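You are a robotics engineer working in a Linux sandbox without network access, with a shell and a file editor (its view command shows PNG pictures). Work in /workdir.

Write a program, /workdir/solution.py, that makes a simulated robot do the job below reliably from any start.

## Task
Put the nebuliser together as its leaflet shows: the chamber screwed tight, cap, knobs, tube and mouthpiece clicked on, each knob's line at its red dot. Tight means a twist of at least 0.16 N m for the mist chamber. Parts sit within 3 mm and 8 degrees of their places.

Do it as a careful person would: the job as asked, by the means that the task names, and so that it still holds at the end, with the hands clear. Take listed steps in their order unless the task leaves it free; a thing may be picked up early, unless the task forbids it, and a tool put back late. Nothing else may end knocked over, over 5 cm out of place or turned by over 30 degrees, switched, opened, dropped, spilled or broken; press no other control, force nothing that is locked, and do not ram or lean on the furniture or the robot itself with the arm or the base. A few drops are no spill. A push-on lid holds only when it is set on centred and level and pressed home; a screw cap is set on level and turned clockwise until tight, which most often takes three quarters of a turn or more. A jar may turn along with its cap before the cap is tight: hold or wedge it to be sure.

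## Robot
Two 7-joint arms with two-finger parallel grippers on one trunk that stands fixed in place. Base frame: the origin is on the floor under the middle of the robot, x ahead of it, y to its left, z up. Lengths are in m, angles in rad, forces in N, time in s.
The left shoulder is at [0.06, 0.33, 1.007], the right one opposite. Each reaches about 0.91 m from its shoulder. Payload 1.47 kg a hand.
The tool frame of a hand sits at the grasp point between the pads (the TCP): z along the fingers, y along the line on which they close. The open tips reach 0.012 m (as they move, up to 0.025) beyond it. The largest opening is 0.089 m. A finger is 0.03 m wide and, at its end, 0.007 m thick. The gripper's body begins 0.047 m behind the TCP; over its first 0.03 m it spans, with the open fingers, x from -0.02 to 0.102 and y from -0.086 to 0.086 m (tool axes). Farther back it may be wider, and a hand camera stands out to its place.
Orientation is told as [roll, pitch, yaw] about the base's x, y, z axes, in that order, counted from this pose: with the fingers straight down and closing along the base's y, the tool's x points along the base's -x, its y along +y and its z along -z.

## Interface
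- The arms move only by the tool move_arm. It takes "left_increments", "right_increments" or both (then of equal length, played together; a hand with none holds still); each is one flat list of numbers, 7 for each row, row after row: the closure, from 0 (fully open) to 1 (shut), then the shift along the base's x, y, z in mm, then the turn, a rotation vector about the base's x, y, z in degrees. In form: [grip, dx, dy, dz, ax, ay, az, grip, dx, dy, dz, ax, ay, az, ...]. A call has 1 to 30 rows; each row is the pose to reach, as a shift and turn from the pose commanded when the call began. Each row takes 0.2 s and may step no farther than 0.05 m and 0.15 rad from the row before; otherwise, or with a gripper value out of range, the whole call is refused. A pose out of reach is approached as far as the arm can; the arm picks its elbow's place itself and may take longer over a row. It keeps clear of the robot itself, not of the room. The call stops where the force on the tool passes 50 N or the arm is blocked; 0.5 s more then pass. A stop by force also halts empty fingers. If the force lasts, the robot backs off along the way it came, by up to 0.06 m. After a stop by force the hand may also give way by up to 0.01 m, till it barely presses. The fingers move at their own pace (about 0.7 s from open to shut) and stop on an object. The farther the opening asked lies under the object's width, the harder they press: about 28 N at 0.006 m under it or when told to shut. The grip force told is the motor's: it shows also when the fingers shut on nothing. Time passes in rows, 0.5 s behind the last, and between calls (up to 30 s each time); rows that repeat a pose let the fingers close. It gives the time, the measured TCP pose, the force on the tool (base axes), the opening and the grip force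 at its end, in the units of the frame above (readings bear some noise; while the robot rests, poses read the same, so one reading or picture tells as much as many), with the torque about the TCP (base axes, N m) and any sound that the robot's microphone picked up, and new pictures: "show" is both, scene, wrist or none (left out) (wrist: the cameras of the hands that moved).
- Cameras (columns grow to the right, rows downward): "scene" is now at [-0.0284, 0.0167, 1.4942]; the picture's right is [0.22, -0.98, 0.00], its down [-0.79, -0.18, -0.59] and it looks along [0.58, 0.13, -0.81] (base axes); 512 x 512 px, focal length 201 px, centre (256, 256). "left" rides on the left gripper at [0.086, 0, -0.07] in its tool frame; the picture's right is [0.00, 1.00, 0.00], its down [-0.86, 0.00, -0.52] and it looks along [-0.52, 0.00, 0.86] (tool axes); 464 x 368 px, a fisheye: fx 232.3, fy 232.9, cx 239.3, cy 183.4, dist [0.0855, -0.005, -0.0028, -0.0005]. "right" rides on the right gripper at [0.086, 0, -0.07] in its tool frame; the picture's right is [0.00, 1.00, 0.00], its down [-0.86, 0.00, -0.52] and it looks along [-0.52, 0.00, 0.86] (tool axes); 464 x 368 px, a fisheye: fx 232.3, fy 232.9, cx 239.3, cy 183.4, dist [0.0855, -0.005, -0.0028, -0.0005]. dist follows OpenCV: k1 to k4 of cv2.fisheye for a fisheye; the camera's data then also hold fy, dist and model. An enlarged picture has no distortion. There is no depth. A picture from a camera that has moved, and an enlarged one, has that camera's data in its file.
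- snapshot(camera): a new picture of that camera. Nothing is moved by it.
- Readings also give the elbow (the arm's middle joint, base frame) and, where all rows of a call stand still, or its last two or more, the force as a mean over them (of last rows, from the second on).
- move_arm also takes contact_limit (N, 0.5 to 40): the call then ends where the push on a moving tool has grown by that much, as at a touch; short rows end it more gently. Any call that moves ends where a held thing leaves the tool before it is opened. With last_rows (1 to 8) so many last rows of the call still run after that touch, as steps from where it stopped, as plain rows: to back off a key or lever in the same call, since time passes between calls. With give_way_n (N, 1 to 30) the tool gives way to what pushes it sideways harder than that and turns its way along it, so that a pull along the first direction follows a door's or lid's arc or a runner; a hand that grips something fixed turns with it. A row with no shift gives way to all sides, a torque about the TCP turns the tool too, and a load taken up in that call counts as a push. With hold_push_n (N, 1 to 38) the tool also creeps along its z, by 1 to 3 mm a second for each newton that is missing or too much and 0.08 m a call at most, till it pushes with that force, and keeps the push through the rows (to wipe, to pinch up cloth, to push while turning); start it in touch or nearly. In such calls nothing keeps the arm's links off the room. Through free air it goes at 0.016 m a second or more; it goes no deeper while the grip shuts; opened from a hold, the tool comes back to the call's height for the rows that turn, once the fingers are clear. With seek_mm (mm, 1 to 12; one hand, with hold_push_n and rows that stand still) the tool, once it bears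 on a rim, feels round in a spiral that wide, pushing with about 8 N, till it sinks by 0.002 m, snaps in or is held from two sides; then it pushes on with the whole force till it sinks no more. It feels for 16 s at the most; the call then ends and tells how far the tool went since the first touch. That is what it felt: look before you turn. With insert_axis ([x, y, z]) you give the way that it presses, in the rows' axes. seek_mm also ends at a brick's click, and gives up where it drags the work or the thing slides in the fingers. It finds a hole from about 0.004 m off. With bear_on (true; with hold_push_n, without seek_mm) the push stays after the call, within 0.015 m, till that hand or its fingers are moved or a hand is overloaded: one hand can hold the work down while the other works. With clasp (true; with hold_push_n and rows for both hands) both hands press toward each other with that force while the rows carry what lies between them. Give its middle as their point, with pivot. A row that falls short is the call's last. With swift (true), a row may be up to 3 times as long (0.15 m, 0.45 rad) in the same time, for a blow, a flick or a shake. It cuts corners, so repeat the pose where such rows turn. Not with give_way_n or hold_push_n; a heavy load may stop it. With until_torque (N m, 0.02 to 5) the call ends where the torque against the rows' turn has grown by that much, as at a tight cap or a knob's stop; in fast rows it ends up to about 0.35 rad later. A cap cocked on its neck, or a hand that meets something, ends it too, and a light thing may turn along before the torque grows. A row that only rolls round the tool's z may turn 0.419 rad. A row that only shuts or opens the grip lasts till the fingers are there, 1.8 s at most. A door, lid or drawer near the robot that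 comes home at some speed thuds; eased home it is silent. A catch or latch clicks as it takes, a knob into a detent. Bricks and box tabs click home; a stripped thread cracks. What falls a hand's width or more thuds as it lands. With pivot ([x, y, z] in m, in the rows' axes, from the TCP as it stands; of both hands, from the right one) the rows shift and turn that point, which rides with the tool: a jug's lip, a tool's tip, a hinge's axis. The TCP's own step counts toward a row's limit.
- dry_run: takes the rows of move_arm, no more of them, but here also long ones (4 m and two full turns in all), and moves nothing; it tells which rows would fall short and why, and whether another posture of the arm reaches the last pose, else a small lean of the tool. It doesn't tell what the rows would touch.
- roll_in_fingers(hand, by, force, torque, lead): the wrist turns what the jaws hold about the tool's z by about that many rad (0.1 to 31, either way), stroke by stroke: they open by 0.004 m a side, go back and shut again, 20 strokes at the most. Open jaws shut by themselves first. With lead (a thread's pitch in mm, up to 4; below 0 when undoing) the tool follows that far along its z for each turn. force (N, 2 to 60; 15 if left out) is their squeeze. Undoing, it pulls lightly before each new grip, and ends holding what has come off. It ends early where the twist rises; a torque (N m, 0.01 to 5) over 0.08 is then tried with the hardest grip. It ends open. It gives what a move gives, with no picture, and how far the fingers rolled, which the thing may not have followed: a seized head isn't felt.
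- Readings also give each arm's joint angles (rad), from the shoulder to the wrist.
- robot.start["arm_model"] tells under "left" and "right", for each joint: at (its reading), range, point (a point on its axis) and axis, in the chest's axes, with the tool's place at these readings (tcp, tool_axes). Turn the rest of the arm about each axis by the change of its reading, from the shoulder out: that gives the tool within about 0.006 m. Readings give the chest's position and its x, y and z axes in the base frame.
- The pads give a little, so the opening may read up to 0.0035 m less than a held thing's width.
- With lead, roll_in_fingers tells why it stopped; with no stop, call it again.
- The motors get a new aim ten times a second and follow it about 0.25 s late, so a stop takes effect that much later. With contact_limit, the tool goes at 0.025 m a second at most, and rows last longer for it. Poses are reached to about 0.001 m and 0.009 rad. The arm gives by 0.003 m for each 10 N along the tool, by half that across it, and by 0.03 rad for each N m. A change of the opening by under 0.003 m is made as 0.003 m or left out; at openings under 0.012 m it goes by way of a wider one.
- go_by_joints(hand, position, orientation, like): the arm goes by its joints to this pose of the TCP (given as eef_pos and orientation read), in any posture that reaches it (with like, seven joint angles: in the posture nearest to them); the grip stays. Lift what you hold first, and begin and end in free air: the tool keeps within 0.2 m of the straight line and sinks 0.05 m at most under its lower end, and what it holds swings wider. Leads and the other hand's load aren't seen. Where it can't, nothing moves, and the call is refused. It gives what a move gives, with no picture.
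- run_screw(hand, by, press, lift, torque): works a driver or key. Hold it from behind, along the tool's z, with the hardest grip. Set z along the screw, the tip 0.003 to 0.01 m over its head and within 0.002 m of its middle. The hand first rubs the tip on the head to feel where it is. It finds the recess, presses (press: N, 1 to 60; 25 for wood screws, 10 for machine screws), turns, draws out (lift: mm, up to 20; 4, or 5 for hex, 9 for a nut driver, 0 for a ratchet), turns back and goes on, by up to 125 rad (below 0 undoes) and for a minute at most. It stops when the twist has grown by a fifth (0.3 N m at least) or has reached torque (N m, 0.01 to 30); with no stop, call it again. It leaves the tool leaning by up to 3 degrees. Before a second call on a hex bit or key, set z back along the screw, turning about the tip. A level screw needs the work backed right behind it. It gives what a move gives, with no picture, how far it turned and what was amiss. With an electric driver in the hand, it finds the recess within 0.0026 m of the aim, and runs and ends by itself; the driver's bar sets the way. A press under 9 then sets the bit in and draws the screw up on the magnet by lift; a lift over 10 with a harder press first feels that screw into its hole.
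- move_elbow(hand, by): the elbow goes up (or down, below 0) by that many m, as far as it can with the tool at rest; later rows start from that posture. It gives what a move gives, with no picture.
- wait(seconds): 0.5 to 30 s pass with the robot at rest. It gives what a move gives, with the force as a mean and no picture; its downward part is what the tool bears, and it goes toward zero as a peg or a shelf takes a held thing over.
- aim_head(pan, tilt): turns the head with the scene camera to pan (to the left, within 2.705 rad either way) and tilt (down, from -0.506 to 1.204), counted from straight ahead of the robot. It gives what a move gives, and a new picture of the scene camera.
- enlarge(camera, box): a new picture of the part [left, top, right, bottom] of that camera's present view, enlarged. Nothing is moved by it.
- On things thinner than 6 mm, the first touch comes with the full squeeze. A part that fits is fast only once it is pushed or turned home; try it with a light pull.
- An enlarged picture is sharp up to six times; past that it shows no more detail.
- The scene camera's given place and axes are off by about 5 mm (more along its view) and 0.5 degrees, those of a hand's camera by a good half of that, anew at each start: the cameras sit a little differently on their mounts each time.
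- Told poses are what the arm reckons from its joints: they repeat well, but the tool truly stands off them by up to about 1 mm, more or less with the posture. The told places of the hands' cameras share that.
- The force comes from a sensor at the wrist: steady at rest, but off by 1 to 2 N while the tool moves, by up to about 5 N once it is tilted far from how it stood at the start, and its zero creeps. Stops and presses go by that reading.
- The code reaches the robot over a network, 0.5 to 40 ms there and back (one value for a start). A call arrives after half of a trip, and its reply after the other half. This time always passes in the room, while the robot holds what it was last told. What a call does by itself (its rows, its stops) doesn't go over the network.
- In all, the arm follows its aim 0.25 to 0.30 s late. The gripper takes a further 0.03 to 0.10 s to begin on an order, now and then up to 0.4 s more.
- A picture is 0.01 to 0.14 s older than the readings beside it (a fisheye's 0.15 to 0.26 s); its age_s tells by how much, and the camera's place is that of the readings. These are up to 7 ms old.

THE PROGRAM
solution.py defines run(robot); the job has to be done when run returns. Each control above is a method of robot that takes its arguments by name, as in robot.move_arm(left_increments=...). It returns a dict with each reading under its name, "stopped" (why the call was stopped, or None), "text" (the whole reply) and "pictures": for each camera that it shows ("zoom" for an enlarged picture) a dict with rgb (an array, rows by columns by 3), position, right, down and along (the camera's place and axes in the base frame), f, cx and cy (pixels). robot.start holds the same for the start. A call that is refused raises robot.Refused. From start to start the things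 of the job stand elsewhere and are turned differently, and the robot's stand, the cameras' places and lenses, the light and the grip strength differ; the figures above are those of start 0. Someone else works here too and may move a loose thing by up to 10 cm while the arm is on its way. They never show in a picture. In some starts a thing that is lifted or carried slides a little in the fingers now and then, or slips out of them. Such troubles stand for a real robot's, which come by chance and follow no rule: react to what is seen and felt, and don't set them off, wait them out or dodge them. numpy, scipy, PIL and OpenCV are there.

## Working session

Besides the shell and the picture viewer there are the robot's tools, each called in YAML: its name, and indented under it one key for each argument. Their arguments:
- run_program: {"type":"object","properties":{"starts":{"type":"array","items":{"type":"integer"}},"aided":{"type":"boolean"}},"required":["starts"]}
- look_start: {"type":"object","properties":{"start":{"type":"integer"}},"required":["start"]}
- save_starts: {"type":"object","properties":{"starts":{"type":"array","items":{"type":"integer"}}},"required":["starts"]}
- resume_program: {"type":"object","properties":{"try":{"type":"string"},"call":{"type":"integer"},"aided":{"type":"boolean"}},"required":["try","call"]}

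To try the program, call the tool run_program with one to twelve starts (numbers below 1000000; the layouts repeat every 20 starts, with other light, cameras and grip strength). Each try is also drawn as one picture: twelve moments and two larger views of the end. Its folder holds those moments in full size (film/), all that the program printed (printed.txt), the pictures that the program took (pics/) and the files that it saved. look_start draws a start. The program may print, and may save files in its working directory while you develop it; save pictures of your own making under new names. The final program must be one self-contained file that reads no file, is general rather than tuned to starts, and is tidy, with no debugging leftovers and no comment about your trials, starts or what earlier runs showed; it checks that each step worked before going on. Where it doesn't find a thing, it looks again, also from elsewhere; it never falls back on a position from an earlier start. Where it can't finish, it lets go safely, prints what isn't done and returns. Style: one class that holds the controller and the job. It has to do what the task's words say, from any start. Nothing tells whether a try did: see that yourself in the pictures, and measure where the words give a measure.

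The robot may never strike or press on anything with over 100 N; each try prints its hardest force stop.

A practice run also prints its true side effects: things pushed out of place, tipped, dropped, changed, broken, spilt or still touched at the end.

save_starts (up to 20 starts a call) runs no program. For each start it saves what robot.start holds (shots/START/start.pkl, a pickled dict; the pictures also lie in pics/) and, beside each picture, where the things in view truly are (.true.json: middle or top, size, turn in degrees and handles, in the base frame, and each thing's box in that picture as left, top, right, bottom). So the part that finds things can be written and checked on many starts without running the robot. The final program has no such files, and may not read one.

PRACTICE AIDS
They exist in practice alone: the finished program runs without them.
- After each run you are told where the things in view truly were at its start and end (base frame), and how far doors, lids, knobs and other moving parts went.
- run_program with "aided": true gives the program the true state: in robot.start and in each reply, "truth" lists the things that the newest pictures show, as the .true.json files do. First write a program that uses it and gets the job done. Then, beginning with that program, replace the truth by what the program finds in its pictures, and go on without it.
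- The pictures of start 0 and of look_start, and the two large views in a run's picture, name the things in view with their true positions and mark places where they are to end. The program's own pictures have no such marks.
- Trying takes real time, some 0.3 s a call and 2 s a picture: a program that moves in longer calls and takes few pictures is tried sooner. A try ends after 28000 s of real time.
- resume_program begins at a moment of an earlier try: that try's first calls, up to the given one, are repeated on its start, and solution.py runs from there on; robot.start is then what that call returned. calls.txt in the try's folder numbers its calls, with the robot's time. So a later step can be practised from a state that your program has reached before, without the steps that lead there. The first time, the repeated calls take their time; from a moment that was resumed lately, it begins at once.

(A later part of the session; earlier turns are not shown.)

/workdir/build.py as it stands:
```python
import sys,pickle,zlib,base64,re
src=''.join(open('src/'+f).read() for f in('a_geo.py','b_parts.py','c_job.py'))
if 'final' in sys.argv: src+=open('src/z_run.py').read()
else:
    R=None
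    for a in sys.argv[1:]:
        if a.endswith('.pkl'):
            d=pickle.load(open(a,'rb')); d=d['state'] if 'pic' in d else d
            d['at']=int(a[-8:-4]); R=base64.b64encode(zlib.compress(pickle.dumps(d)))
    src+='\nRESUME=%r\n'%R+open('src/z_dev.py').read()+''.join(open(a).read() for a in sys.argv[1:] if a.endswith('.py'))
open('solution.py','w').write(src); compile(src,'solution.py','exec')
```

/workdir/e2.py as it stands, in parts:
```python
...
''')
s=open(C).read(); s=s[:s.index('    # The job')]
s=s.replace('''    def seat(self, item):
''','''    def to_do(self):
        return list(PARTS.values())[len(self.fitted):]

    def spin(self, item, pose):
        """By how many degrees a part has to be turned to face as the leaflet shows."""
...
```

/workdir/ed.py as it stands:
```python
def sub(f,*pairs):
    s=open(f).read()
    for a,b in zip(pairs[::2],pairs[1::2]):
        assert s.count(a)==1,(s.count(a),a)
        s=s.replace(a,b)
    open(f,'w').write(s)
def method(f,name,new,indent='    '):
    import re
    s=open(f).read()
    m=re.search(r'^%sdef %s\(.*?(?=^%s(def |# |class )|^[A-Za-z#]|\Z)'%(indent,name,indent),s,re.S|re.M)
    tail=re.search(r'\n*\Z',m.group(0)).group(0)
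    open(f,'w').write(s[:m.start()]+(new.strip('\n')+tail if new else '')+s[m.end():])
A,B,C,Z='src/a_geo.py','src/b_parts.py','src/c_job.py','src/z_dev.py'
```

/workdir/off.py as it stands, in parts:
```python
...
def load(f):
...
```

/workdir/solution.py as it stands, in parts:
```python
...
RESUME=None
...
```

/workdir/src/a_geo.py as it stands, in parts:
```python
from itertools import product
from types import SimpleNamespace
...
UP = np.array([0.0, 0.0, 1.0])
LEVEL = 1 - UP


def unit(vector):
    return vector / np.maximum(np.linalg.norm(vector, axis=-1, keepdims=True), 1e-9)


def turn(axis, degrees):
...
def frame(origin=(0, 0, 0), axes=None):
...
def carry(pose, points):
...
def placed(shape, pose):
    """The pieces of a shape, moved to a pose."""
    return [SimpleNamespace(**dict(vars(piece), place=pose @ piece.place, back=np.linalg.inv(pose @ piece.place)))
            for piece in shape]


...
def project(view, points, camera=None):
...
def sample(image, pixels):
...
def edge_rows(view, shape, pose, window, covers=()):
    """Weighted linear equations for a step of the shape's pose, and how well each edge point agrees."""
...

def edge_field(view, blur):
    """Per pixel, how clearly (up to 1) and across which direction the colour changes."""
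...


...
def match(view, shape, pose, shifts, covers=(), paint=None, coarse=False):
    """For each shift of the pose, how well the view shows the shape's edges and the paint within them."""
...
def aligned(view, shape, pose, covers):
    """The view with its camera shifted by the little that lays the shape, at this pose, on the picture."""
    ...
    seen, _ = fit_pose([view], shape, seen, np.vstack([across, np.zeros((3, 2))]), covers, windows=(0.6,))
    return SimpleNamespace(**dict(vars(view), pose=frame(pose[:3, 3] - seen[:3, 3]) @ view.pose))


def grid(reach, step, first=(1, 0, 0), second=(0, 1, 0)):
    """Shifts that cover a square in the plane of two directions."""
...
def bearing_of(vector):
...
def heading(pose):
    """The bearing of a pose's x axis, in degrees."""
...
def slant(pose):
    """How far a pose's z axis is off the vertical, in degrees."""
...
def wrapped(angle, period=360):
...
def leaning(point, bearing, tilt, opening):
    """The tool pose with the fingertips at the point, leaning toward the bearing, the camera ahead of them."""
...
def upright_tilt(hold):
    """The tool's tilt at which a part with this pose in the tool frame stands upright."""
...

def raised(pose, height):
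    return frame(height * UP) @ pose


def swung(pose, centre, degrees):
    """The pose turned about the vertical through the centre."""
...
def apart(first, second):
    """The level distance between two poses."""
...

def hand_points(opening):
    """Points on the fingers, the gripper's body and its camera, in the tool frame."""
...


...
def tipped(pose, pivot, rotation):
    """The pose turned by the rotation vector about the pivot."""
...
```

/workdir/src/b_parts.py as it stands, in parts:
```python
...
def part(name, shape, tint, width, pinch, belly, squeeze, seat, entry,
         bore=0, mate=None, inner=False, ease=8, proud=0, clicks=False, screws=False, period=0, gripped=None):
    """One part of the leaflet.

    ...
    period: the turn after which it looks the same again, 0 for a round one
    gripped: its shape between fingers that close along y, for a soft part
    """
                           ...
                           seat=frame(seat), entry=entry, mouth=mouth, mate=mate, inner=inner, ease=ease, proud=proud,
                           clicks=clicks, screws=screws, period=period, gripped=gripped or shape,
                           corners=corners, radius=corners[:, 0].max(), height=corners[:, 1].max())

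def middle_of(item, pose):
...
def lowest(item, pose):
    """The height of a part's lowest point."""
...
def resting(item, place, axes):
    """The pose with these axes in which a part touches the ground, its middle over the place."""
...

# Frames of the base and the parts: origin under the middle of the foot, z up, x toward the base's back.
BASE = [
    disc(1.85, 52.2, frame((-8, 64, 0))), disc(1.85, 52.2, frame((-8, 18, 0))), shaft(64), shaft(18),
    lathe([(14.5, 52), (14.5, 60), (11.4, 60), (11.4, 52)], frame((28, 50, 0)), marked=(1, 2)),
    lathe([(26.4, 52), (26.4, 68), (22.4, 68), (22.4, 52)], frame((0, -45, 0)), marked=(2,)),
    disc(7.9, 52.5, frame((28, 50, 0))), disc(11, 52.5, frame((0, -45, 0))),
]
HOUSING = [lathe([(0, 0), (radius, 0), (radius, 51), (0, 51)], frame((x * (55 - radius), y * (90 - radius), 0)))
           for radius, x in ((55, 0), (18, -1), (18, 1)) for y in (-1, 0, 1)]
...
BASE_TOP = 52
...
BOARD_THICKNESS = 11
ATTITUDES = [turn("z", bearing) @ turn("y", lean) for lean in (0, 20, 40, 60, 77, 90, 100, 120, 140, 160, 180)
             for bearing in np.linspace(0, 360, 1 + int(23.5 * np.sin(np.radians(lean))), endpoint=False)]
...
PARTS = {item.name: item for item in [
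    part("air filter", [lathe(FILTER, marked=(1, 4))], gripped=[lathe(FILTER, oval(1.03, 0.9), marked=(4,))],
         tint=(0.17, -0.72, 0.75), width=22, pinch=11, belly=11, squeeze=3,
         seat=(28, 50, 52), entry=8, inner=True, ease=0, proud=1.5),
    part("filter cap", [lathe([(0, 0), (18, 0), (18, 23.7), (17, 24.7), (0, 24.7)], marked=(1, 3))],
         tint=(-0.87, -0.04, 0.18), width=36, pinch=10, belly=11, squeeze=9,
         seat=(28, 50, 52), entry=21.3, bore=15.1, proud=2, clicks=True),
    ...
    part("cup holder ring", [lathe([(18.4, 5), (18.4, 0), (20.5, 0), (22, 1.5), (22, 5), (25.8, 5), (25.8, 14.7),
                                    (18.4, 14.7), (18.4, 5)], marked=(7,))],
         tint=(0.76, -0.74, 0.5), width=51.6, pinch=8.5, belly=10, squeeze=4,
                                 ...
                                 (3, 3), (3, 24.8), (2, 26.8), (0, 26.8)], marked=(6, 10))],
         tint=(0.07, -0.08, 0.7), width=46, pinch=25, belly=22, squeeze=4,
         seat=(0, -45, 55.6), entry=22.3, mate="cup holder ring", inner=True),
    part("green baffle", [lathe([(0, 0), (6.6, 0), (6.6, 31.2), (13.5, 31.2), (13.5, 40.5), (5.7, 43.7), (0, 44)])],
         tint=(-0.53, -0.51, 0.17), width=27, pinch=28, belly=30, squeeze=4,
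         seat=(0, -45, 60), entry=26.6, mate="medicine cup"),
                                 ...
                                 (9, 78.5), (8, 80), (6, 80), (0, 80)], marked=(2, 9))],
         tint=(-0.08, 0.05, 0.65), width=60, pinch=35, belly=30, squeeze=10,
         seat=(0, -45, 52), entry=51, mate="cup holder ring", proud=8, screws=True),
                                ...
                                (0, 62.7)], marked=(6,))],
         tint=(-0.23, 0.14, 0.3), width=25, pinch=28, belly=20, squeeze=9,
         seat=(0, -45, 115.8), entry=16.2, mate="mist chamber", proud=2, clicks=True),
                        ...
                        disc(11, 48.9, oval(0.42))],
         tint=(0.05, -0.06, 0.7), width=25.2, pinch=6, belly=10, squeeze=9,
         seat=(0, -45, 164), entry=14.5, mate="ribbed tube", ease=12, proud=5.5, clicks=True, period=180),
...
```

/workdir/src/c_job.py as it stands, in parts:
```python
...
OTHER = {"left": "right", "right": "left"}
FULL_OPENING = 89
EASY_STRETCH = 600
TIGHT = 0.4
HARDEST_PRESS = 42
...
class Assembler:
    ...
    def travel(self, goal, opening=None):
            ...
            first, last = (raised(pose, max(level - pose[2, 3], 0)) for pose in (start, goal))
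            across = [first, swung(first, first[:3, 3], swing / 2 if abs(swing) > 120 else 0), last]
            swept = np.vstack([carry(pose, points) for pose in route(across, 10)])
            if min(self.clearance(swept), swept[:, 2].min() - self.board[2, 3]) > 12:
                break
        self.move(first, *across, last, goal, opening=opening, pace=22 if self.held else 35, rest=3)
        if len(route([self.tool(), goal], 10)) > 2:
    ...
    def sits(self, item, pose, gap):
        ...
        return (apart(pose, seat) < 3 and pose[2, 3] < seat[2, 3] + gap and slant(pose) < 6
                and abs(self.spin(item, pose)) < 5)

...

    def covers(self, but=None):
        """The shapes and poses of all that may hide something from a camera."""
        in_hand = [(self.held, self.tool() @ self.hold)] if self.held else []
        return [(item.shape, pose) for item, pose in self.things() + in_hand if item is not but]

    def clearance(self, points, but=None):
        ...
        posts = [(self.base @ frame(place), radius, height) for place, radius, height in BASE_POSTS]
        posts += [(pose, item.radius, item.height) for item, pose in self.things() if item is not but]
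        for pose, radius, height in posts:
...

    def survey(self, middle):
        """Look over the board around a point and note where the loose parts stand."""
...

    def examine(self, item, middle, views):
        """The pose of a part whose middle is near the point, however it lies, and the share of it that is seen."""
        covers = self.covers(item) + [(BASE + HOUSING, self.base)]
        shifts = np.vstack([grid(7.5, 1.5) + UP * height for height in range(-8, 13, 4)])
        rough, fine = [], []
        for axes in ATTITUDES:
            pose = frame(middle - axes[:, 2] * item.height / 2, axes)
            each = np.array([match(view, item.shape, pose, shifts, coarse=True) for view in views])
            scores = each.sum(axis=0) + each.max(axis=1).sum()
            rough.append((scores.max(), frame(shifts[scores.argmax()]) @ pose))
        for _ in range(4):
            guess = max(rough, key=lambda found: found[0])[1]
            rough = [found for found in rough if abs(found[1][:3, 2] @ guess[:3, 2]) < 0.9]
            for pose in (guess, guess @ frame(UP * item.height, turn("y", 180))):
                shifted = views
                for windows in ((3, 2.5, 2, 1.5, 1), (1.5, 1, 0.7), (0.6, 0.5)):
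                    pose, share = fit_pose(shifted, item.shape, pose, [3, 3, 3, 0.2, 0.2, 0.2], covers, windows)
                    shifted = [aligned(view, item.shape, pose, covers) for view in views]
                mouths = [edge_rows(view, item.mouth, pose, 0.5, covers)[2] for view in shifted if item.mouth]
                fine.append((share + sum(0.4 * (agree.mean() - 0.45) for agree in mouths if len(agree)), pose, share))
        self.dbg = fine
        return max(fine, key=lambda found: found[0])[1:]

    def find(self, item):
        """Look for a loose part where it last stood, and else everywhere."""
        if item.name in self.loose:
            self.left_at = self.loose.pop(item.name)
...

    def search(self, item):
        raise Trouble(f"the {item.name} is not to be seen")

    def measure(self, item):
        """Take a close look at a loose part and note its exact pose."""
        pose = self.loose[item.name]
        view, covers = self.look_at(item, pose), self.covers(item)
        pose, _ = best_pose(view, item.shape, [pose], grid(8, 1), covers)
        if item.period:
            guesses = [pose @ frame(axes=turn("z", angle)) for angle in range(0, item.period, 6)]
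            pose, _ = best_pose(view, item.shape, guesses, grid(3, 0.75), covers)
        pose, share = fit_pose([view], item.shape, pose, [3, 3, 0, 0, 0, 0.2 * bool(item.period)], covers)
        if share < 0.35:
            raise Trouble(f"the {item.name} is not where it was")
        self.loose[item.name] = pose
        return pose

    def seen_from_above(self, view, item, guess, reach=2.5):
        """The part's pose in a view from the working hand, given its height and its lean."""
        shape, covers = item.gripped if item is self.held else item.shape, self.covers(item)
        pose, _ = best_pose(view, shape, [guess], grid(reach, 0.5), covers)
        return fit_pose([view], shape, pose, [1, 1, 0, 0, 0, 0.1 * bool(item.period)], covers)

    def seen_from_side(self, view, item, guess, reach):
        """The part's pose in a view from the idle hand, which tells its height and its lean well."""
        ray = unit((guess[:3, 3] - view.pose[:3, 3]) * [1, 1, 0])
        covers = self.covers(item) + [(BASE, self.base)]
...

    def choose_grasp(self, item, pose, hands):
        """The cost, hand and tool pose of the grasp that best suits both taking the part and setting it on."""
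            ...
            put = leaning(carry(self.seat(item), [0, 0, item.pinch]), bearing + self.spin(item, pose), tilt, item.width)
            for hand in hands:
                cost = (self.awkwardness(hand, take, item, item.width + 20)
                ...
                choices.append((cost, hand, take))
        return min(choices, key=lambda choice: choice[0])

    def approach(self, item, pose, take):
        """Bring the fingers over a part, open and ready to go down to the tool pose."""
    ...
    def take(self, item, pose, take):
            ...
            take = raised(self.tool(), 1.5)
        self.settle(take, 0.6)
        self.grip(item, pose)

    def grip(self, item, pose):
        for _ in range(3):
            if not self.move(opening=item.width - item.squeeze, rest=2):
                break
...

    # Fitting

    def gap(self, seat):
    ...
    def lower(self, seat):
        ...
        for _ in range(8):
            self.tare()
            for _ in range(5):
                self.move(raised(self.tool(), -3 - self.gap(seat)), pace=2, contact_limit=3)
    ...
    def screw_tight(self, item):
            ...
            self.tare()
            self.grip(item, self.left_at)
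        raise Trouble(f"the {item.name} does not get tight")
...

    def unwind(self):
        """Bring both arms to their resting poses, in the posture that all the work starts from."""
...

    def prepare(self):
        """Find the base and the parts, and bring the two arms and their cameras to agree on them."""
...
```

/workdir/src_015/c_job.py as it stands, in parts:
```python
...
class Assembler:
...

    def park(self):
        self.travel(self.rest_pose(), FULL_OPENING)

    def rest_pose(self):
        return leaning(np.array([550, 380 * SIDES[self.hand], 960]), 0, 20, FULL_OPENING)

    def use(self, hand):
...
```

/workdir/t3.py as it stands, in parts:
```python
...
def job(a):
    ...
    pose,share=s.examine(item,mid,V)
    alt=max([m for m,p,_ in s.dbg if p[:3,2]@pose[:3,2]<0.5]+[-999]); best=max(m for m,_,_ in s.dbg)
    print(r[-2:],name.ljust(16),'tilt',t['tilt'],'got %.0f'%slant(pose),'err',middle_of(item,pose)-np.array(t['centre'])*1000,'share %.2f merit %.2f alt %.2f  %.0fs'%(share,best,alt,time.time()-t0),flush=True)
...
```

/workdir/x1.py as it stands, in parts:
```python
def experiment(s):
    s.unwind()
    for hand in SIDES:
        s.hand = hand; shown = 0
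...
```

run_program:
  starts: [0]
  aided: true

```text
start 0: the program ran to its end; ended at 7 s after 290 calls; force stops 0; side effects: none; picture: runs/023_start0/film.png
truly, at the start (base frame, m): nebuliser base middle [0.679, 0.019, 0.785], turned -90.0 degrees; cup holder ring middle [0.585, 0.169, 0.758], turned -90.0 degrees; medicine cup middle [0.586, 0.254, 0.766], turned -90.0 degrees; green baffle middle [0.67, 0.169, 0.773], turned -90.0 degrees; air filter middle [0.668, -0.131, 0.761], turned -90.0 degrees; mist chamber middle [0.691, 0.253, 0.791], turned -90.0 degrees; ribbed tube middle [0.755, 0.173, 0.782], turned -90.0 degrees; mouthpiece middle [0.748, -0.132, 0.775], turned -90.0 degrees; filter cap middle [0.668, -0.201, 0.763], turned -90.0 degrees; mist knob middle [0.588, -0.131, 0.759], turned -90.0 degrees; timer knob middle [0.588, -0.201, 0.759], turned -90.0 degrees; plaster pack middle [0.565, 0.42, 0.748], turned -87.0 degrees; folded green t-shirt middle [0.661, -0.425, 0.771], turned -89.0 degrees; folded green t-shirt middle [0.66, -0.434, 0.75], turned -91.0 degrees; nebuliser parts board middle [0.669, 0.019, 0.751], turned -90.0 degrees; gauze pack middle [0.64, 0.415, 0.748], turned -94.0 degrees
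truly, at the end (base frame, m): nebuliser base middle [0.679, 0.019, 0.785], turned -90.0 degrees; cup holder ring middle [0.585, 0.169, 0.758], turned -90.0 degrees; medicine cup middle [0.586, 0.254, 0.766], turned -90.0 degrees; green baffle middle [0.67, 0.169, 0.773], turned -90.0 degrees; air filter middle [0.668, -0.131, 0.761], turned -90.0 degrees; mist chamber middle [0.691, 0.253, 0.791], turned -90.0 degrees; ribbed tube middle [0.755, 0.173, 0.782], turned -90.0 degrees; mouthpiece middle [0.748, -0.132, 0.775], turned -90.0 degrees; filter cap middle [0.668, -0.201, 0.763], turned -90.0 degrees; mist knob middle [0.588, -0.131, 0.759], turned -90.0 degrees; timer knob middle [0.588, -0.201, 0.759], turned -90.0 degrees; folded green t-shirt middle [0.661, -0.425, 0.771], turned -89.0 degrees; gauze pack middle [0.64, 0.415, 0.748], turned -94.0 degrees; folded green t-shirt middle [0.66, -0.434, 0.75], turned -91.0 degrees; plaster pack middle [0.565, 0.42, 0.748], turned -87.0 degrees; ointment pack middle [0.715, 0.42, 0.748], turned -88.0 degrees
en t-shirt', 'centre': [0.66, -0.434, 0.75], 'size': [0.189, 0.229, 0.021], 'yaw': -91.0, 'tilt': 0, 'foot_top_z': [0.738, 0.762]}, {'name': 'plaster pack', 'centre': [0.565, 0.42, 0.748], 'size': [0.066, 0.034, 0.017], 'yaw': -87.0, 'tilt': 0, 'foot_top_z': [0.74, 0.757]}, {'name': 'ointment pack', 'centre': [0.715, 0.42, 0.748], 'size': [0.07, 0.024, 0.017], 'yaw': -88.0, 'tilt': 0, 'foot_top_z': [0.74, 0.757]}], 'pictures': {}}
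   -20   439   479   531   581   616   627   614   577   527   475   437   424 
    45   704S  639   547   453   387   370   391   460   556   645   708S  729S
    70   792S  705S  585   458   371   376   375   468   596   714S  797S  826S
left (570, 170)
   -20   366   397   445   498   540   563   561   535   490   437   390   364 
    45   659J  612   532   436   352   313   315   363   452   547   622   663S
    70   754J  692S  588   462   346   305   304   362   482   607   705S  759S
left (680, 150)
   -20   477   505   553   606   649   673S  672S  646   601   549   502   475 
    45   771S  723S  642   545   461   421   422   467   553   649   729S  773S
    70   865S  801S  693S  564   450   408   407   457   574   703S  808S  868S
left (780, 220)
   -20   556~  578~  622~  674S  722S  752S  758S  737S  696S  644~  594~  562 
    45   858S  821S  745S  649   560   507   499   532   609   706S  793S  848S
    70   954S  902S  800S  672S  550   487   489   513   617   748S  864S  940S
right (570, 20)
   -20   464J  446   456   492   543   594   632   649   640   607   559   506 
    45   720S  750S  734S  675S  587   490   417   391   404   465   558   651S
    70   806S  847S  824S  746S  629   500   401   391   387   465   591   714S
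right (570, -130)
   -20   382   376   398   443   496   543   572   577   558   518   466   416 
    45   668J  678S  643   571   477   386   331   324   356   436   533   616 
    70   762J  775S  728S  634   511   388   318   320   347   456   584   693S
right (680, -110)
   -20   491   486   510   555   608   654S  683S  687S  665S  623   571   522 
    45   780S  787S  748S  671S  576   487   437   431   466   546   643   728S
    70   873S  883S  829S  727S  600   479   419   421   452   561   690S  802S
right (780, -180)
   -20   564~  567~  597~  645~  698S  741S  764S  761S  733S  687S  634~  589~
    45   864S  858S  807S  722S  625   545   508   512   559   646   742S  821S
    70   959S  951S  881S  768S  637   528   493   492   547   665S  794S  900S
END t 6.9 calls 2 fitted 0
```

```bash
cd /workdir && cat > e10.py <<'E'
from ed import *
sub(A,'from itertools import product','from contextlib import suppress\nfrom itertools import product',
'''def raised(''','''def tilt_of(tool):
    return np.degrees(np.arcsin(tool[2, 0]))


def raised(''',
'''    return [SimpleNamespace(**dict(vars(piece), place=pose @ piece.place, back=np.linalg.inv(pose @ piece.place)))
            for piece in shape]''','''    return [altered(piece, place=pose @ piece.place, back=np.linalg.inv(pose @ piece.place)) for piece in shape]''',
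'SimpleNamespace(**dict(vars(view), pose=frame(pose[:3, 3] - seen[:3, 3]) @ view.pose))','altered(view, pose=frame(pose[:3, 3] - seen[:3, 3]) @ view.pose)',
'def unit(','''def altered(record, **changes):
    return SimpleNamespace(**dict(vars(record), **changes))


def cheapest(choices):
    """Of tuples that begin with a cost, the one with the least."""
    return min(choices, key=lambda choice: choice[0])


def unit(''',
'''def hand_points(opening):''','''@lru_cache
def hand_points(opening):''','from itertools','from functools import lru_cache\nfrom itertools')
sub(B,'pinch=10, belly=11','pinch=10, belly=12','pinch=25, belly=22','pinch=25, belly=26.5','pinch=28, belly=30','pinch=28, belly=35','pinch=35, belly=30','pinch=35, belly=35','pinch=28, belly=20','pinch=28, belly=26','pinch=6, belly=10','pinch=6, belly=12',
'(18.4, 5)], marked=(7,))','(18.4, 5)], marked=(1, 7))',
'''# Frames of the base''','''def squared(item, pose, tool):
    """The pose that closing fingers give a part: square to them, unless they take it by its ends."""
    axis, across = pose[:3, 2], tool[:3, 1]
    if abs(axis @ across) > 0.7:
        return pose
    square = unit(axis - (axis @ across) * across)
    pose = tipped(pose, carry(pose, [0, 0, item.belly]), np.cross(axis, square))
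    return pose if item.period else frame(pose[:3, 3], np.column_stack([np.cross(across, square), across, square]))


def pinches(item, pose):
    """Ways to take a part however it lies: how poor the hold is, the part as it fills the fingers, the tool pose."""
    for bearing in bearing_of(pose[:3, 2]) + np.arange(0, 360, 15):
        skew = abs(pose[:3, 2] @ turn("z", bearing)[:, 1])
        if skew < 0.27:
            form, flaw = item, 30 * skew
        elif skew > 0.97 and item.height < FULL_OPENING - 20:
            form, flaw = altered(item, width=item.height, belly=item.height / 2), 8
        else:
            continue
        for tilt, shift in product(range(-25, 76, 5), (0, 9, 18)):
            take = leaning(carry(pose, [0, 0, form.belly]), bearing, tilt, form.width) @ frame((-shift, 0, 4))
            rise = max(0, lowest(item, pose) + 1.5 - carry(take, hand_points(form.width))[:, 2].min())
            if rise < 7:
                yield flaw + rise ** 2 / 2, form, raised(take, rise)


def landings(item, hold):
    """Tool poses that rest a held part on the origin, upright or else lying, with the hand off the ground."""
    found = []
    for tilt in (upright_tilt(hold), *range(-25, 76, 10)):
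        if -31 < tilt < 78:
            pose = resting(item, np.zeros(3), (leaning(np.zeros(3), 0, tilt, item.width) @ hold)[:3, :3])
            put = pose @ np.linalg.inv(hold)
            if (slant(pose) < 5 or abs(slant(pose) - 90) < 14) and carry(put, hand_points(item.width))[:, 2].min() > 0:
                found.append(put)
    return found


# Frames of the base''')
sub(C,'FULL_OPENING = 89\n','')
sub(A,'LEVEL = 1 - UP\n','LEVEL = 1 - UP\nFULL_OPENING = 89\n')
sub(C,'''    def covers(self, but=None):''','''    def covers(self, but=None):''',
'''for item, pose in self.things() + in_hand if item is not but]''','''for item, pose in self.things(but) + in_hand]''',
'''if self.held else []
        return [(item.shape''','''if self.held and self.held is not but else []
        return [(item.shape''',
'for item, pose in self.things() if item is not but]','for item, pose in self.things(but)]',
'abs(self.spin(item, pose)) < 5)','abs(self.spin(item, pose)) < (7.5 if self.fast else 4.5))',
'''            across = [first, swung(first, first[:3, 3], swing / 2 if abs(swing) > 120 else 0), last]
''','''            begin, end = (pose @ frame(axes=turn("y", min(0, 35 - tilt_of(pose)))) for pose in (first, last))
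            across = [first, begin, swung(begin, begin[:3, 3], swing / 2 if abs(swing) > 120 else 0), end, last]
''','''        self.move(first, *across, last, goal, opening''','''        if self.clearance(carry(start, points)) < 4:
            self.move(first, pace=22)
        self.move(*across, goal, opening''',
'''        self.settle(take, 0.6)
        self.grip(item, pose)''','''        self.settle(take, 0.6)
        self.grip(item, pose)''',
'''    def grip(self, item, pose):
''','''    def grip(self, item, pose):
        self.tare()
''','''            self.tare()
            self.grip(item, self.left_at)''','''            self.grip(item, self.left_at)''',
'''    def choose_grasp(self, item, pose, hands):''','''    def choose_grasp(self, item, pose):''','for hand in hands:','for hand in SIDES:',
'return min(choices, key=lambda choice: choice[0])','return cheapest(choices)',
'''    def approach(self''','''    def choose_turnover(self, item, pose):
        """The cost, hand, tool pose and form of the grasp that best takes a part to put it down nearer to upright."""
        choices = [(np.inf, None, None, None)]
        for flaw, form, take in pinches(item, pose):
            cost, hand = min((flaw + self.awkwardness(hand, take, item, form.width + 20), hand) for hand in SIDES)
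            if cost < cheapest(choices)[0]:
                hold = np.linalg.inv(take) @ squared(item, pose, take)
                left = min((slant(put @ hold) for put in landings(form, hold)), default=np.inf)
                choices.append((cost + left / 3 + abs(tilt_of(take) - 20) / 30, hand, take, form))
        return cheapest(choices)

    def effort(self, item, pose):
        """How hard it is to get a part from this pose onto its seat."""
        if slant(pose) < 5:
            return self.choose_grasp(item, pose)[0]
        return TOO_AWKWARD + self.choose_turnover(item, pose)[0]

    def approach(self''','TIGHT = 0.4','TOO_AWKWARD = 45\nTIGHT = 0.4',
'''    # Fitting
''','''    def put_down(self):
        """Rest the held part on a free place at the board's front, upright if the wrist allows it."""
        item, choices = self.held, []
        puts = landings(item, self.hold) or [frame(axes=leaning(np.zeros(3), 0, 20, 0)[:3, :3], origin=30 * UP)]
        for bearing in range(-180, 180, 20):
            ways = []
            for put, y in product(puts, range(-200, 201, 50)):
                put = frame(carry(self.board, [-115, y, 0]), turn("z", bearing)) @ put
                room = self.clearance(middle_of(item, put @ self.hold)[None]) - np.hypot(item.radius, item.height / 2)
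                lean = slant(put @ self.hold)
                ways.append((self.awkwardness(self.hand, put, item, item.width + 12) + max(0, 40 - room) ** 2 / 30
                             + lean / 3 + abs(wrapped(lean, 90)), put))
            choices.append(cheapest(ways))
        choices = sorted(choices, key=lambda choice: choice[0])[:10]
        _, put = cheapest([(cost + self.effort(item, put @ self.hold), put) for cost, put in choices])
        self.travel(raised(put, 18))
        self.tare()
        self.move(raised(put, -4), pace=2, contact_limit=2.5)
        self.release(item.height + 20)
        if slant(self.left_at) < 5:
            self.loose[item.name] = put @ self.hold

    def rearrange(self, item, pose):
        """Take a part that lies or stands badly and put it down better."""
        cost, hand, take, form = self.choose_turnover(item, pose)
        if cost > 500:
            raise Trouble(f"the {item.name} lies where the hands cannot take it")
        self.park()
        self.hand = hand
        self.pick(form, pose, take)
        self.lift(25)
        self.put_down()
        self.park()

    # Fitting
''')
method(C,'things','''
    def things(self, but=None):
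        """The parts that lie about or are fitted, with their poses."""
        poses = dict(self.loose, **{item.name: self.seat(item) for item in self.fitted})
        return [(PARTS[name], pose) for name, pose in poses.items() if not but or name != but.name]
''')
method(C,'pick','''
    def pick(self, item, pose, take):
        """Take hold of a part with the tool pose, after a last look at it, and see how it sits in the fingers."""
        self.approach(item, pose, take)
        seen = self.measure(item)
        take = frame(seen[:3, 3] - pose[:3, 3]) @ take
        pose = squared(item, seen, take)
        self.take(item, pose, take)
        seen, share = self.seen_from_above(self.look_at(item, pose), item, pose)
        self.hold = np.linalg.inv(self.tool()) @ (seen if share > 0.35 else pose)
''')
method(C,'examine','''
    def examine(self, item, middle, views):
        """The pose of a part whose middle is near the point, however it lies, and how well the views agree with it."""
        covers = self.covers(item) + [(BASE + HOUSING, self.base)]
        shifts = np.vstack([grid(7.5, 1.5) + UP * height for height in range(-8, 13, 4)])
        rough, fine = [], []
        for axes in ATTITUDES:
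            pose = frame(middle - axes[:, 2] * item.height / 2, axes)
            each = np.array([match(view, item.shape, pose, shifts, coarse=True) for view in views])
            scores = each.sum(axis=0) + each.max(axis=1).sum()
            rough.append((-scores.max() - 9 * (slant(pose) < 1), frame(shifts[scores.argmax()]) @ pose))
        for _ in range(5):
            guess = cheapest(rough)[1]
            rough = [found for found in rough if abs(found[1][:3, 2] @ guess[:3, 2]) < 0.95]
            for pose in (guess, flipped(item, guess)):
                shifted = views
                for windows in ((3, 2.5, 2, 1.5, 1), (1.5, 1, 0.7), (0.6, 0.5)):
                    pose, _ = fit_pose(shifted, item.shape, pose, [3, 3, 3, 0.2, 0.2, 0.2], covers, windows)
                    shifted = [aligned(view, item.shape, pose, covers) for view in views]
                share = np.sort([agreement(view, item.shape, pose, covers) for view in shifted]) @ [0.2, 0.4, 0.4]
                facing = [max(0, unit(pose[:3, 3] - view.pose[:3, 3]) @ pose[:3, 2] - 0.2) for view in views]
                hollow = [agreement(view, item.mouth, pose) - 0.45 if item.mouth else 0 for view in shifted]
                fine.append((-share - np.dot(facing, hollow), pose, share))
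        self.dbg = fine
        return cheapest(fine)[1:]
''')
sub(A,'def edge_field(','''def agreement(view, shape, pose, covers=()):
    """The share of the shape's visible edges that lie on edges in the view."""
    agree = edge_rows(view, shape, pose, 0.5, covers)[2]
    return agree.mean() if len(agree) else 0.0


def edge_field(''')
sub(B,'def squared(','''def flipped(item, pose):
    return pose @ frame(UP * item.height, turn("y", 180))


def squared(''','screws=False, period=0,','screws=False, period=0,\n         reversible=False,','    gripped: its','    reversible: whether its two ends are alike\n    gripped: its',
'period=period, gripped','period=period, reversible=reversible, gripped','ease=0, proud=1.5)','ease=0, proud=1.5, reversible=True)')
method(C,'find','''
    def suspects(self, item):
        """Poses that a lost part may have, the likelier ones first."""
        start = self.board if self.left_at is None else self.left_at
        if apart(start, self.seat(item)) < 8:
            yield self.seat(item)
        spots = [self.board @ frame((x, y, 0)) for x, y in ((0, 150), (0, -150), (90, 0), (0, 350), (0, -350))]
        for spot in sorted([start, *spots], key=lambda spot: apart(spot, start)):
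            view, ground = self.overlook(spot[:3, 3])
            for places in self.surfaces(view):
                found = [(-score, pose) for score, _, pose in self.sightings(view, ground, item, places, ATTITUDES[::2])
                         if all(np.linalg.norm(middle_of(item, pose) - middle_of(other, place)) > other.radius + 3
                                for other, place in self.things(item))]
                if found and cheapest(found)[0] < -0.28:
                    yield cheapest(found)[1]
''')
method(C,'search','''
    def search(self, item):
        """Look everywhere for a lost part, and note where and how it lies."""
        for guess in islice(self.suspects(item), 6):
            self.loose[item.name], middle = guess, middle_of(item, guess)
            try:
                pose, share = self.examine(item, middle, self.look_round(item, middle))
            finally:
                del self.loose[item.name]
            if share > 0.5:
                pose = flipped(item, pose) if item.reversible and slant(pose) > 100 else pose
                if slant(pose) < 7:
                    pose = tipped(pose, middle_of(item, pose), np.cross(pose[:3, 2], UP))
                drop = min(self.board[2, 3] + [-BOARD_THICKNESS, 0, BASE_TOP] - lowest(item, pose), key=abs)
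                self.loose[item.name] = raised(pose, drop if abs(drop) < 3 and apart(pose, self.seat(item)) > 5 else 0)
                return
        raise Trouble(f"the {item.name} is not to be seen")

    def find(self, item):
        """Look for a loose part around where it last stood, and else everywhere; returns its pose."""
        stood = item.name in self.loose and slant(self.loose[item.name]) < 5
        self.left_at = self.loose.pop(item.name, self.left_at)
        if not stood or item.name not in self.survey(self.left_at[:3, 3]):
            self.search(item)
        return self.measure(item) if item.period else self.loose[item.name]
''')
sub(A,'from itertools import product','from itertools import islice, product')
method(C,'fit','''
    def make_ready(self, item):
        """Find a part, and turn or move it until it can be taken to its seat; returns its pose."""
        pose = self.find(item)
        for _ in range(4):
            if self.sits(item, pose, item.proud + 3.5) or self.effort(item, pose) < TOO_AWKWARD:
                break
            self.rearrange(item, pose)
            pose = self.find(item)
            if slant(pose) < 5:
                break
        if slant(pose) >= 5:
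            raise Trouble(f"the {item.name} does not stand up")
        return pose

    def fit(self, item):
        """Make one attempt at a step of the leaflet, from wherever the last one has left the part."""
        pose = self.make_ready(item)
        seated = self.sits(item, pose, item.proud + 3.5)
        if seated and (self.fast or not (item.clicks or item.screws)):
            return
        _, hand, take = self.choose_grasp(item, pose)
        self.use(hand)
        if seated or (pose[1, 3] - self.seat(item)[1, 3]) * SIDES[hand] > 60:
            self.watch(item)
        else:
            self.send_idle_hand(self.rest_pose(OTHER[hand]))
        if seated and item.clicks:
            self.approach(item, pose, take)
        else:
            self.pick(item, pose, take)
            if not seated:
                self.lift(20 + item.entry * (apart(pose, self.seat(item)) < 5))
                self.fast = False
                self.set_on(item)
            if item.screws:
                self.screw_tight(item)
            self.unload()
            self.release(item.height - item.pinch + 30)
        if item.clicks and not self.fast:
            self.press_home(item, self.inspect(item, item.proud))
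        self.inspect(item, 0)
''')
sub(C,'''    def unwind(self):''','''    # The job

    def unwind(self):''','''    def prepare(self):''','''    def park(self):
        for self.hand in (self.hand, OTHER[self.hand]):
            self.hover(self.rest_pose(self.hand))
        self.unwind()

    def prepare(self):''')
method(C,'run','''
    def recover(self):
        """Get the hands empty and clear of the work."""
        if self.held:
            self.lift(20)
            self.put_down()
        else:
            self.move(opening=self.reading("grip_width") * 1000 + 10)
        if self.board is not None:
            self.park()

    def attempt(self, step, *arguments):
        """Try a step until it works; tells whether it did."""
        for count in range(ATTEMPTS):
            try:
                if count:
                    self.recover()
                step(*arguments)
                return True
            except (Trouble, self.robot.Refused) as trouble:
                print(f"Trouble: {trouble}.")
        return False

    def run(self):
        if self.attempt(self.prepare):
            for item in self.to_do():
                self.fast, self.left_at = False, None
                if not self.attempt(self.fit, item):
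                    break
                self.loose.pop(item.name, None)
                self.fitted.append(item)
        self.attempt(self.recover)
        if self.to_do():
            print("Not fitted:", ", ".join(item.name for item in self.to_do()))
        else:
            print("The nebuliser is put together.")
''')
sub(C,'TIGHT = 0.4','ATTEMPTS = 7\nTIGHT = 0.4')
sub(A,'from contextlib import suppress\n','')
sub(Z,'''    def survey(s''','''    def prepare(s):
        if not RESUME: Assembler.prepare(s)
    def examine(s, item, *a):
        global fit_pose
        keep, fit_pose = fit_pose, _fit
        pose, share = Assembler.examine(s, item, *a); fit_pose = keep; vars(s).pop('dbg', 0)
        log('   examine', s.n, item.name, middle_of(item, pose), 'sl %.0f dir %.0f share %.2f' % (slant(pose), bearing_of(pose[:3, 2]), share), s.T.get(item.name, {}).get('centre'), s.T.get(item.name, {}).get('tilt'))
        return pose, share
    def pick(s, item, pose, take):
        log('   pick', s.n, item.name, s.hand, 'w', item.width, fmt(pose), 'bearing %.0f tilt %.0f effort %.0f' % (heading(take), tilt_of(take), s.effort(item, pose)))
        return Assembler.pick(s, item, pose, take)
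    def survey(s''')
sub('t3.py','alt=max([m for','s.dbg=[(-m,p,q) for m,p,q in s.dbg]; alt=max([m for')
E
python3 e10.py && python3 build.py && OMP_NUM_THREADS=1 python3 t3.py | sort | cut -c1-110; cat > t4.py <<'E'
from off import *
from multiprocessing import Pool
cv2.setNumThreads(1)
def job(a):
    f,name,T=a; s=load(f); v=s.view; item=PARTS[name]; t0=time.time()
    ground=np.median(sample(v.rgb,project(v,s.surfaces(v)[0][::20])),axis=0); c=np.array(T['centre'])*1000
    out=''
    for places in s.surfaces(v):
        F=sorted([(-sc,np.linalg.norm(middle_of(item,p)-c)) for sc,_,p in s.sightings(v,ground,item,places,ATTITUDES[::2])])
        out+=' | '+' '.join('%.2f@%.0f'%(-a,b) for a,b in F[:3])+' %.0fs'%(time.time()-t0)
    print(f[14:16],name.ljust(16),T['tilt'],'z%.0f'%c[2],out,flush=True)
if __name__=='__main__':
    J=[]
    for r in sorted(glob.glob('runs/022*')):
        fs=[f for f in sorted(glob.glob(r+'/v*.pkl')) if 'experiment/overlook' in pickle.load(open(f,'rb'))['who']]
        T=load(fs[-1]).T
        for name in PARTS:
            if T[name]['centre'][2]>.7: J.append((fs[0 if T[name]['centre'][1]>.1 else 1 if T[name]['centre'][1]>-.06 else 2],name,T[name]))
    Pool(2).map(job,J,1)
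E
OMP_NUM_THREADS=1 timeout 280 python3 t4.py
```

```text
2
27 air filter       tilt 90 got 90 err [ 0.43 -0.12  0.13] share 0.94 merit 0.94 alt 0.89  14s
27 cup holder ring  tilt 52 got 46 err [-0.04 -0.72 -1.11] share 0.35 merit 0.35 alt 0.32  30s
27 filter cap       tilt 0 got 0 err [ 0.88  0.12 -0.99] share 0.76 merit 0.76 alt 0.06  19s
27 mist chamber     tilt 0 got 0 err [ 0.68  1.14 -0.53] share 0.86 merit 0.86 alt 0.42  38s
27 mist knob        tilt 180 got 180 err [-0.35  1.03  0.62] share 0.95 merit 2.02 alt 0.56  18s
27 mouthpiece       tilt 99 got 99 err [ 0.31  0.81 -0.9 ] share 0.93 merit 0.93 alt 0.41  24s
27 ribbed tube      tilt 0 got 0 err [0.45 0.69 0.51] share 0.96 merit 0.96 alt 0.54  19s
29 air filter       tilt 0 got 0 err [ 0.29  0.64 -0.03] share 0.85 merit 0.85 alt 0.69  13s
29 cup holder ring  tilt 61 got 61 err [-0.38 -0.08  0.31] share 0.81 merit 0.81 alt 0.25  29s
29 filter cap       tilt 180 got 180 err [-0.46  1.   -0.25] share 0.91 merit 1.91 alt 0.59  19s
29 green baffle     tilt 0 got 1 err [ 0.03 -0.65 -0.54] share 0.75 merit 0.75 alt 0.14  14s
29 mist knob        tilt 180 got 180 err [-0.36  0.02 -0.25] share 0.86 merit 1.90 alt 0.53  16s
29 mouthpiece       tilt 97 got 97 err [ 0.18  0.1  -0.31] share 0.85 merit 0.85 alt 0.39  26s
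29 ribbed tube      tilt 0 got 0 err [-0.43 -0.22  0.39] share 0.89 merit 0.89 alt 0.48  20s
29 timer knob       tilt 0 got 0 err [-0.04  0.34  0.33] share 0.82 merit 0.82 alt 0.24  18s
33 air filter       tilt 90 got 90 err [0.48 1.67 0.59] share 0.88 merit 0.88 alt 0.87  12s
33 cup holder ring  tilt 180 got 179 err [-1.58  3.   -1.9 ] share 0.48 merit 0.48 alt 0.41  29s
33 filter cap       tilt 90 got 90 err [0.48 1.13 0.55] share 0.84 merit 0.88 alt 0.71  18s
33 green baffle     tilt 0 got 0 err [-2.78  3.65 -0.94] share 0.83 merit 0.83 alt 0.15  15s
33 medicine cup     tilt 161 got 161 err [-1.71  4.25 -1.95] share 0.71 merit 0.71 alt 0.23  13s
33 mist chamber     tilt 0 got 0 err [0.57 2.57 0.66] share 0.86 merit 0.86 alt 0.37  32s
33 mist knob        tilt 90 got 90 err [0.64 2.07 0.63] share 0.68 merit 0.77 alt 0.58  17s
33 mouthpiece       tilt 99 got 99 err [0.22 1.4  0.68] share 0.91 merit 0.91 alt 0.43  26s
33 ribbed tube      tilt 91 got 140 err [ 6.65 -1.4  -9.77] share 0.33 merit 0.33 alt 0.24  17s
33 timer knob       tilt 0 got 0 err [0.17 1.43 1.5 ] share 0.65 merit 0.65 alt -0.13  18s
27 air filter       90 z762  | 0.51@2 0.39@6 0.25@101 1s |  1s | 0.17@258 0.17@204 0.15@216 6s
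27 filter cap       0 z763  | 0.72@1 0.39@11 0.28@13 1s |  1s | 0.26@172 0.24@238 0.24@230 7s
27 mist knob        180 z759  | 0.86@1 0.59@4 0.47@7 1s | 0.20@262 0.13@196 0.11@204 2s |  2s
27 cup holder ring  52 z772  | 0.48@3 0.18@18 0.12@33 2s | 0.10@61 2s | 0.27@319 0.26@302 0.25@298 3s
27 green baffle     78 z762  | 0.42@1 0s |  0s |  0s
27 timer knob       0 z811  | 0.42@101 0.40@169 0.36@144 8s | 0.64@0 0.42@4 0.37@51 13s | 0.65@297 0.60@367 0.59@366 35s
27 ribbed tube      0 z782  | 0.62@1 0.59@6 0.57@3 3s | 0.27@148 0.25@146 0.24@110 5s | 0.23@260 0.19@239 0.15@259 6s
27 mist chamber     0 z843  | 0.12@73 0.12@73 0.12@78 10s | 0.43@3 0.36@19 0.25@30 18s | 0.15@253 0.15@374 0.15@374 39s
29 air filter       0 z813  | 0.49@53 0.25@115 0.20@109 1s | 0.46@1 1s | 0.29@322 0.18@206 0.18@211 4s
29 filter cap       180 z763  | 0.55@6 0.17@13 1s | 0.09@67 0.07@68 1s | 0.22@339 0.21@342 0.16@329 1s
29 mist knob        180 z759  | 0.71@4 0.23@218 0.22@12 1s | 0.24@198 0.22@170 1s | 0.14@290 1s
29 timer knob       0 z759  | 0.62@4 0.46@353 0.44@107 7s | 0.43@205 0.42@312 0.39@181 12s | 0.74@387 0.48@163 0.48@201 36s
29 cup holder ring  61 z774  | 0.45@2 0.38@7 0.14@20 1s | 0.12@57 0.11@58 2s | 0.24@286 0.24@286 0.21@281 4s
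27 mouthpiece       99 z762  | 0.60@3 0.49@20 0.45@304 15s | 0.34@163 0.33@81 0.33@114 22s | 0.67@317 0.65@331 0.47@319 59s
29 green baffle     0 z773  | 0.71@2 0.38@10 0.11@19 1s |  1s |  1s
29 ribbed tube      0 z834  |  0s | 0.43@4 0.18@19 0.15@24 1s | 0.17@253 1s
29 mouthpiece       97 z762  | 0.55@6 0.41@252 0.34@268 15s | 0.42@119 0.42@120 0.42@120 21s | 0.65@344 0.59@267 0.54@254 58s
33 air filter       90 z762  | 0.63@3 0.25@9 0.24@93 1s |  1s | 0.18@265 0.17@237 0.16@245 6s
33 filter cap       90 z769  | 0.58@3 0.45@2 0.13@25 1s |  1s | 0.25@267 0.24@314 0.24@310 8s
33 mist knob        90 z763  | 0.43@3 0.05@138 1s | 0.10@121 0.08@122 1s |  1s
29 medicine cup     180 z766  | 0.77@1 0.77@1 0.37@219 20s | 0.50@173 0.41@172 0.41@195 28s | 0.47@267 0.46@226 0.44@394 88s
33 cup holder ring  180 z758  | 0.43@1 0.14@30 1s |  2s | 0.26@281 0.26@281 0.23@273 4s
33 timer knob       0 z759  | 0.60@293 0.58@279 0.48@119 7s | 0.45@163 0.45@163 0.42@97 12s | 0.60@285 0.59@287 0.50@204 36s
33 green baffle     0 z773  | 0.64@2 0.25@13 0.20@11 1s |  1s |  1s
33 mist chamber     0 z843  | 0.28@67 0.17@77 0.13@90 11s | 0.44@1 0.23@91 0.23@89 19s | 0.17@291 0.14@315 0.13@337 34s
33 ribbed tube      91 z763  | 0.46@24 0.35@5 0.28@178 2s | 0.31@155 0.31@146 0.17@98 4s | 0.22@253 0.21@244 0.14@270 5s
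33 medicine cup     161 z773  | 0.67@9 0.48@347 0.45@227 18s | 0.52@202 0.50@216 0.47@206 26s | 0.56@360 0.44@240 0.44@247 81s
```

```bash
cd /workdir && cat > e11.py <<'E'
from ed import *
method(C,'suspects','''
    def suspects(self, item):
        """Poses that a lost part may have, the likelier ones first."""
        start = self.board if self.left_at is None else self.left_at
        if apart(start, self.seat(item)) < 8:
            yield self.seat(item)
        settled = [(middle_of(other, pose), other.radius + 3) for other, pose in self.things(item)]
        spots = [self.board @ frame((x, y, 0)) for x, y in product((-70, 110), (0, 150, -150, 340, -340))]
        for spot in [start] + sorted(spots, key=lambda spot: apart(spot, start)):
            view, ground = self.overlook(spot[:3, 3])
            found = []
            for places in self.surfaces(view):
                places = places[np.linalg.norm((places - spot[:3, 3]) * LEVEL, axis=1) < 200]
                found += [(apart(pose, spot) / 1200 - score, pose)
                          for score, _, pose in self.sightings(view, ground, item, places, ATTITUDES)]
            for cost, pose in sorted(found, key=lambda choice: choice[0])[:3]:
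                if cost < -0.25 and all(np.linalg.norm(middle_of(item, pose) - at) > near for at, near in settled):
                    settled.append((middle_of(item, pose), 10))
                    yield pose
''')
method(C,'search','''
    def search(self, item):
        """Look everywhere for a lost part, and note where and how it lies."""
        pose, best = None, 0.35
        for guess in islice(self.suspects(item), 8):
            self.loose[item.name], middle = guess, middle_of(item, guess)
            try:
                seen, share = self.examine(item, middle, self.look_round(item, middle))
            finally:
                del self.loose[item.name]
            if share > best:
                pose, best = seen, share
            if share > 0.52:
                break
        if pose is None:
            raise Trouble(f"the {item.name} is not to be seen")
        if item.reversible and slant(pose) > 100:
            pose = flipped(item, pose)
        if slant(pose) < 7:
            pose = tipped(pose, middle_of(item, pose), np.cross(pose[:3, 2], UP))
        drop = min(self.board[2, 3] - lowest(item, pose) + np.array([-BOARD_THICKNESS, 0, BASE_TOP]), key=abs)
        self.loose[item.name] = raised(pose, drop if abs(drop) < 3 and apart(pose, self.seat(item)) > 5 else 0)
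''')
sub(C,'        self.dbg = fine\n','')
E
python3 e11.py; cat > x3.py <<'E'

def experiment(s):
    s.attempt(s.prepare); s.prepare = None; del s.prepare
    rng = np.random.default_rng(int(s.base[1, 3] * 100))
    drops = set(rng.choice(list(PARTS)[:4], 3, replace=False)) | set(rng.choice(list(PARTS)[4:], 2, replace=False))
    log('DROPS', drops)
    plain = Assembler.set_on
    def set_on(s, item):
        if item.name in drops:
            drops.remove(item.name)
            f = rng.uniform(0.05, 0.8)
            p = s.tool()[:3, 3] * (1 - f) + f * (s.seat(item)[:3, 3] + [-50, 0, item.entry + 50]); p[2] = max(p[2], 850 + item.pinch)
            s.travel(leaning(p, heading(s.tool()), rng.choice([45, 55, 65]), item.width))
            s.move(opening=s.let_go().width + 8, rest=6)
            raise Trouble('injected drop of ' + item.name)
        plain(s, item)
    Assembler.set_on = set_on
    Dev.prepare = lambda s: None
    s.run()
E
python3 build.py x3.py
```

```text
(no output)
```

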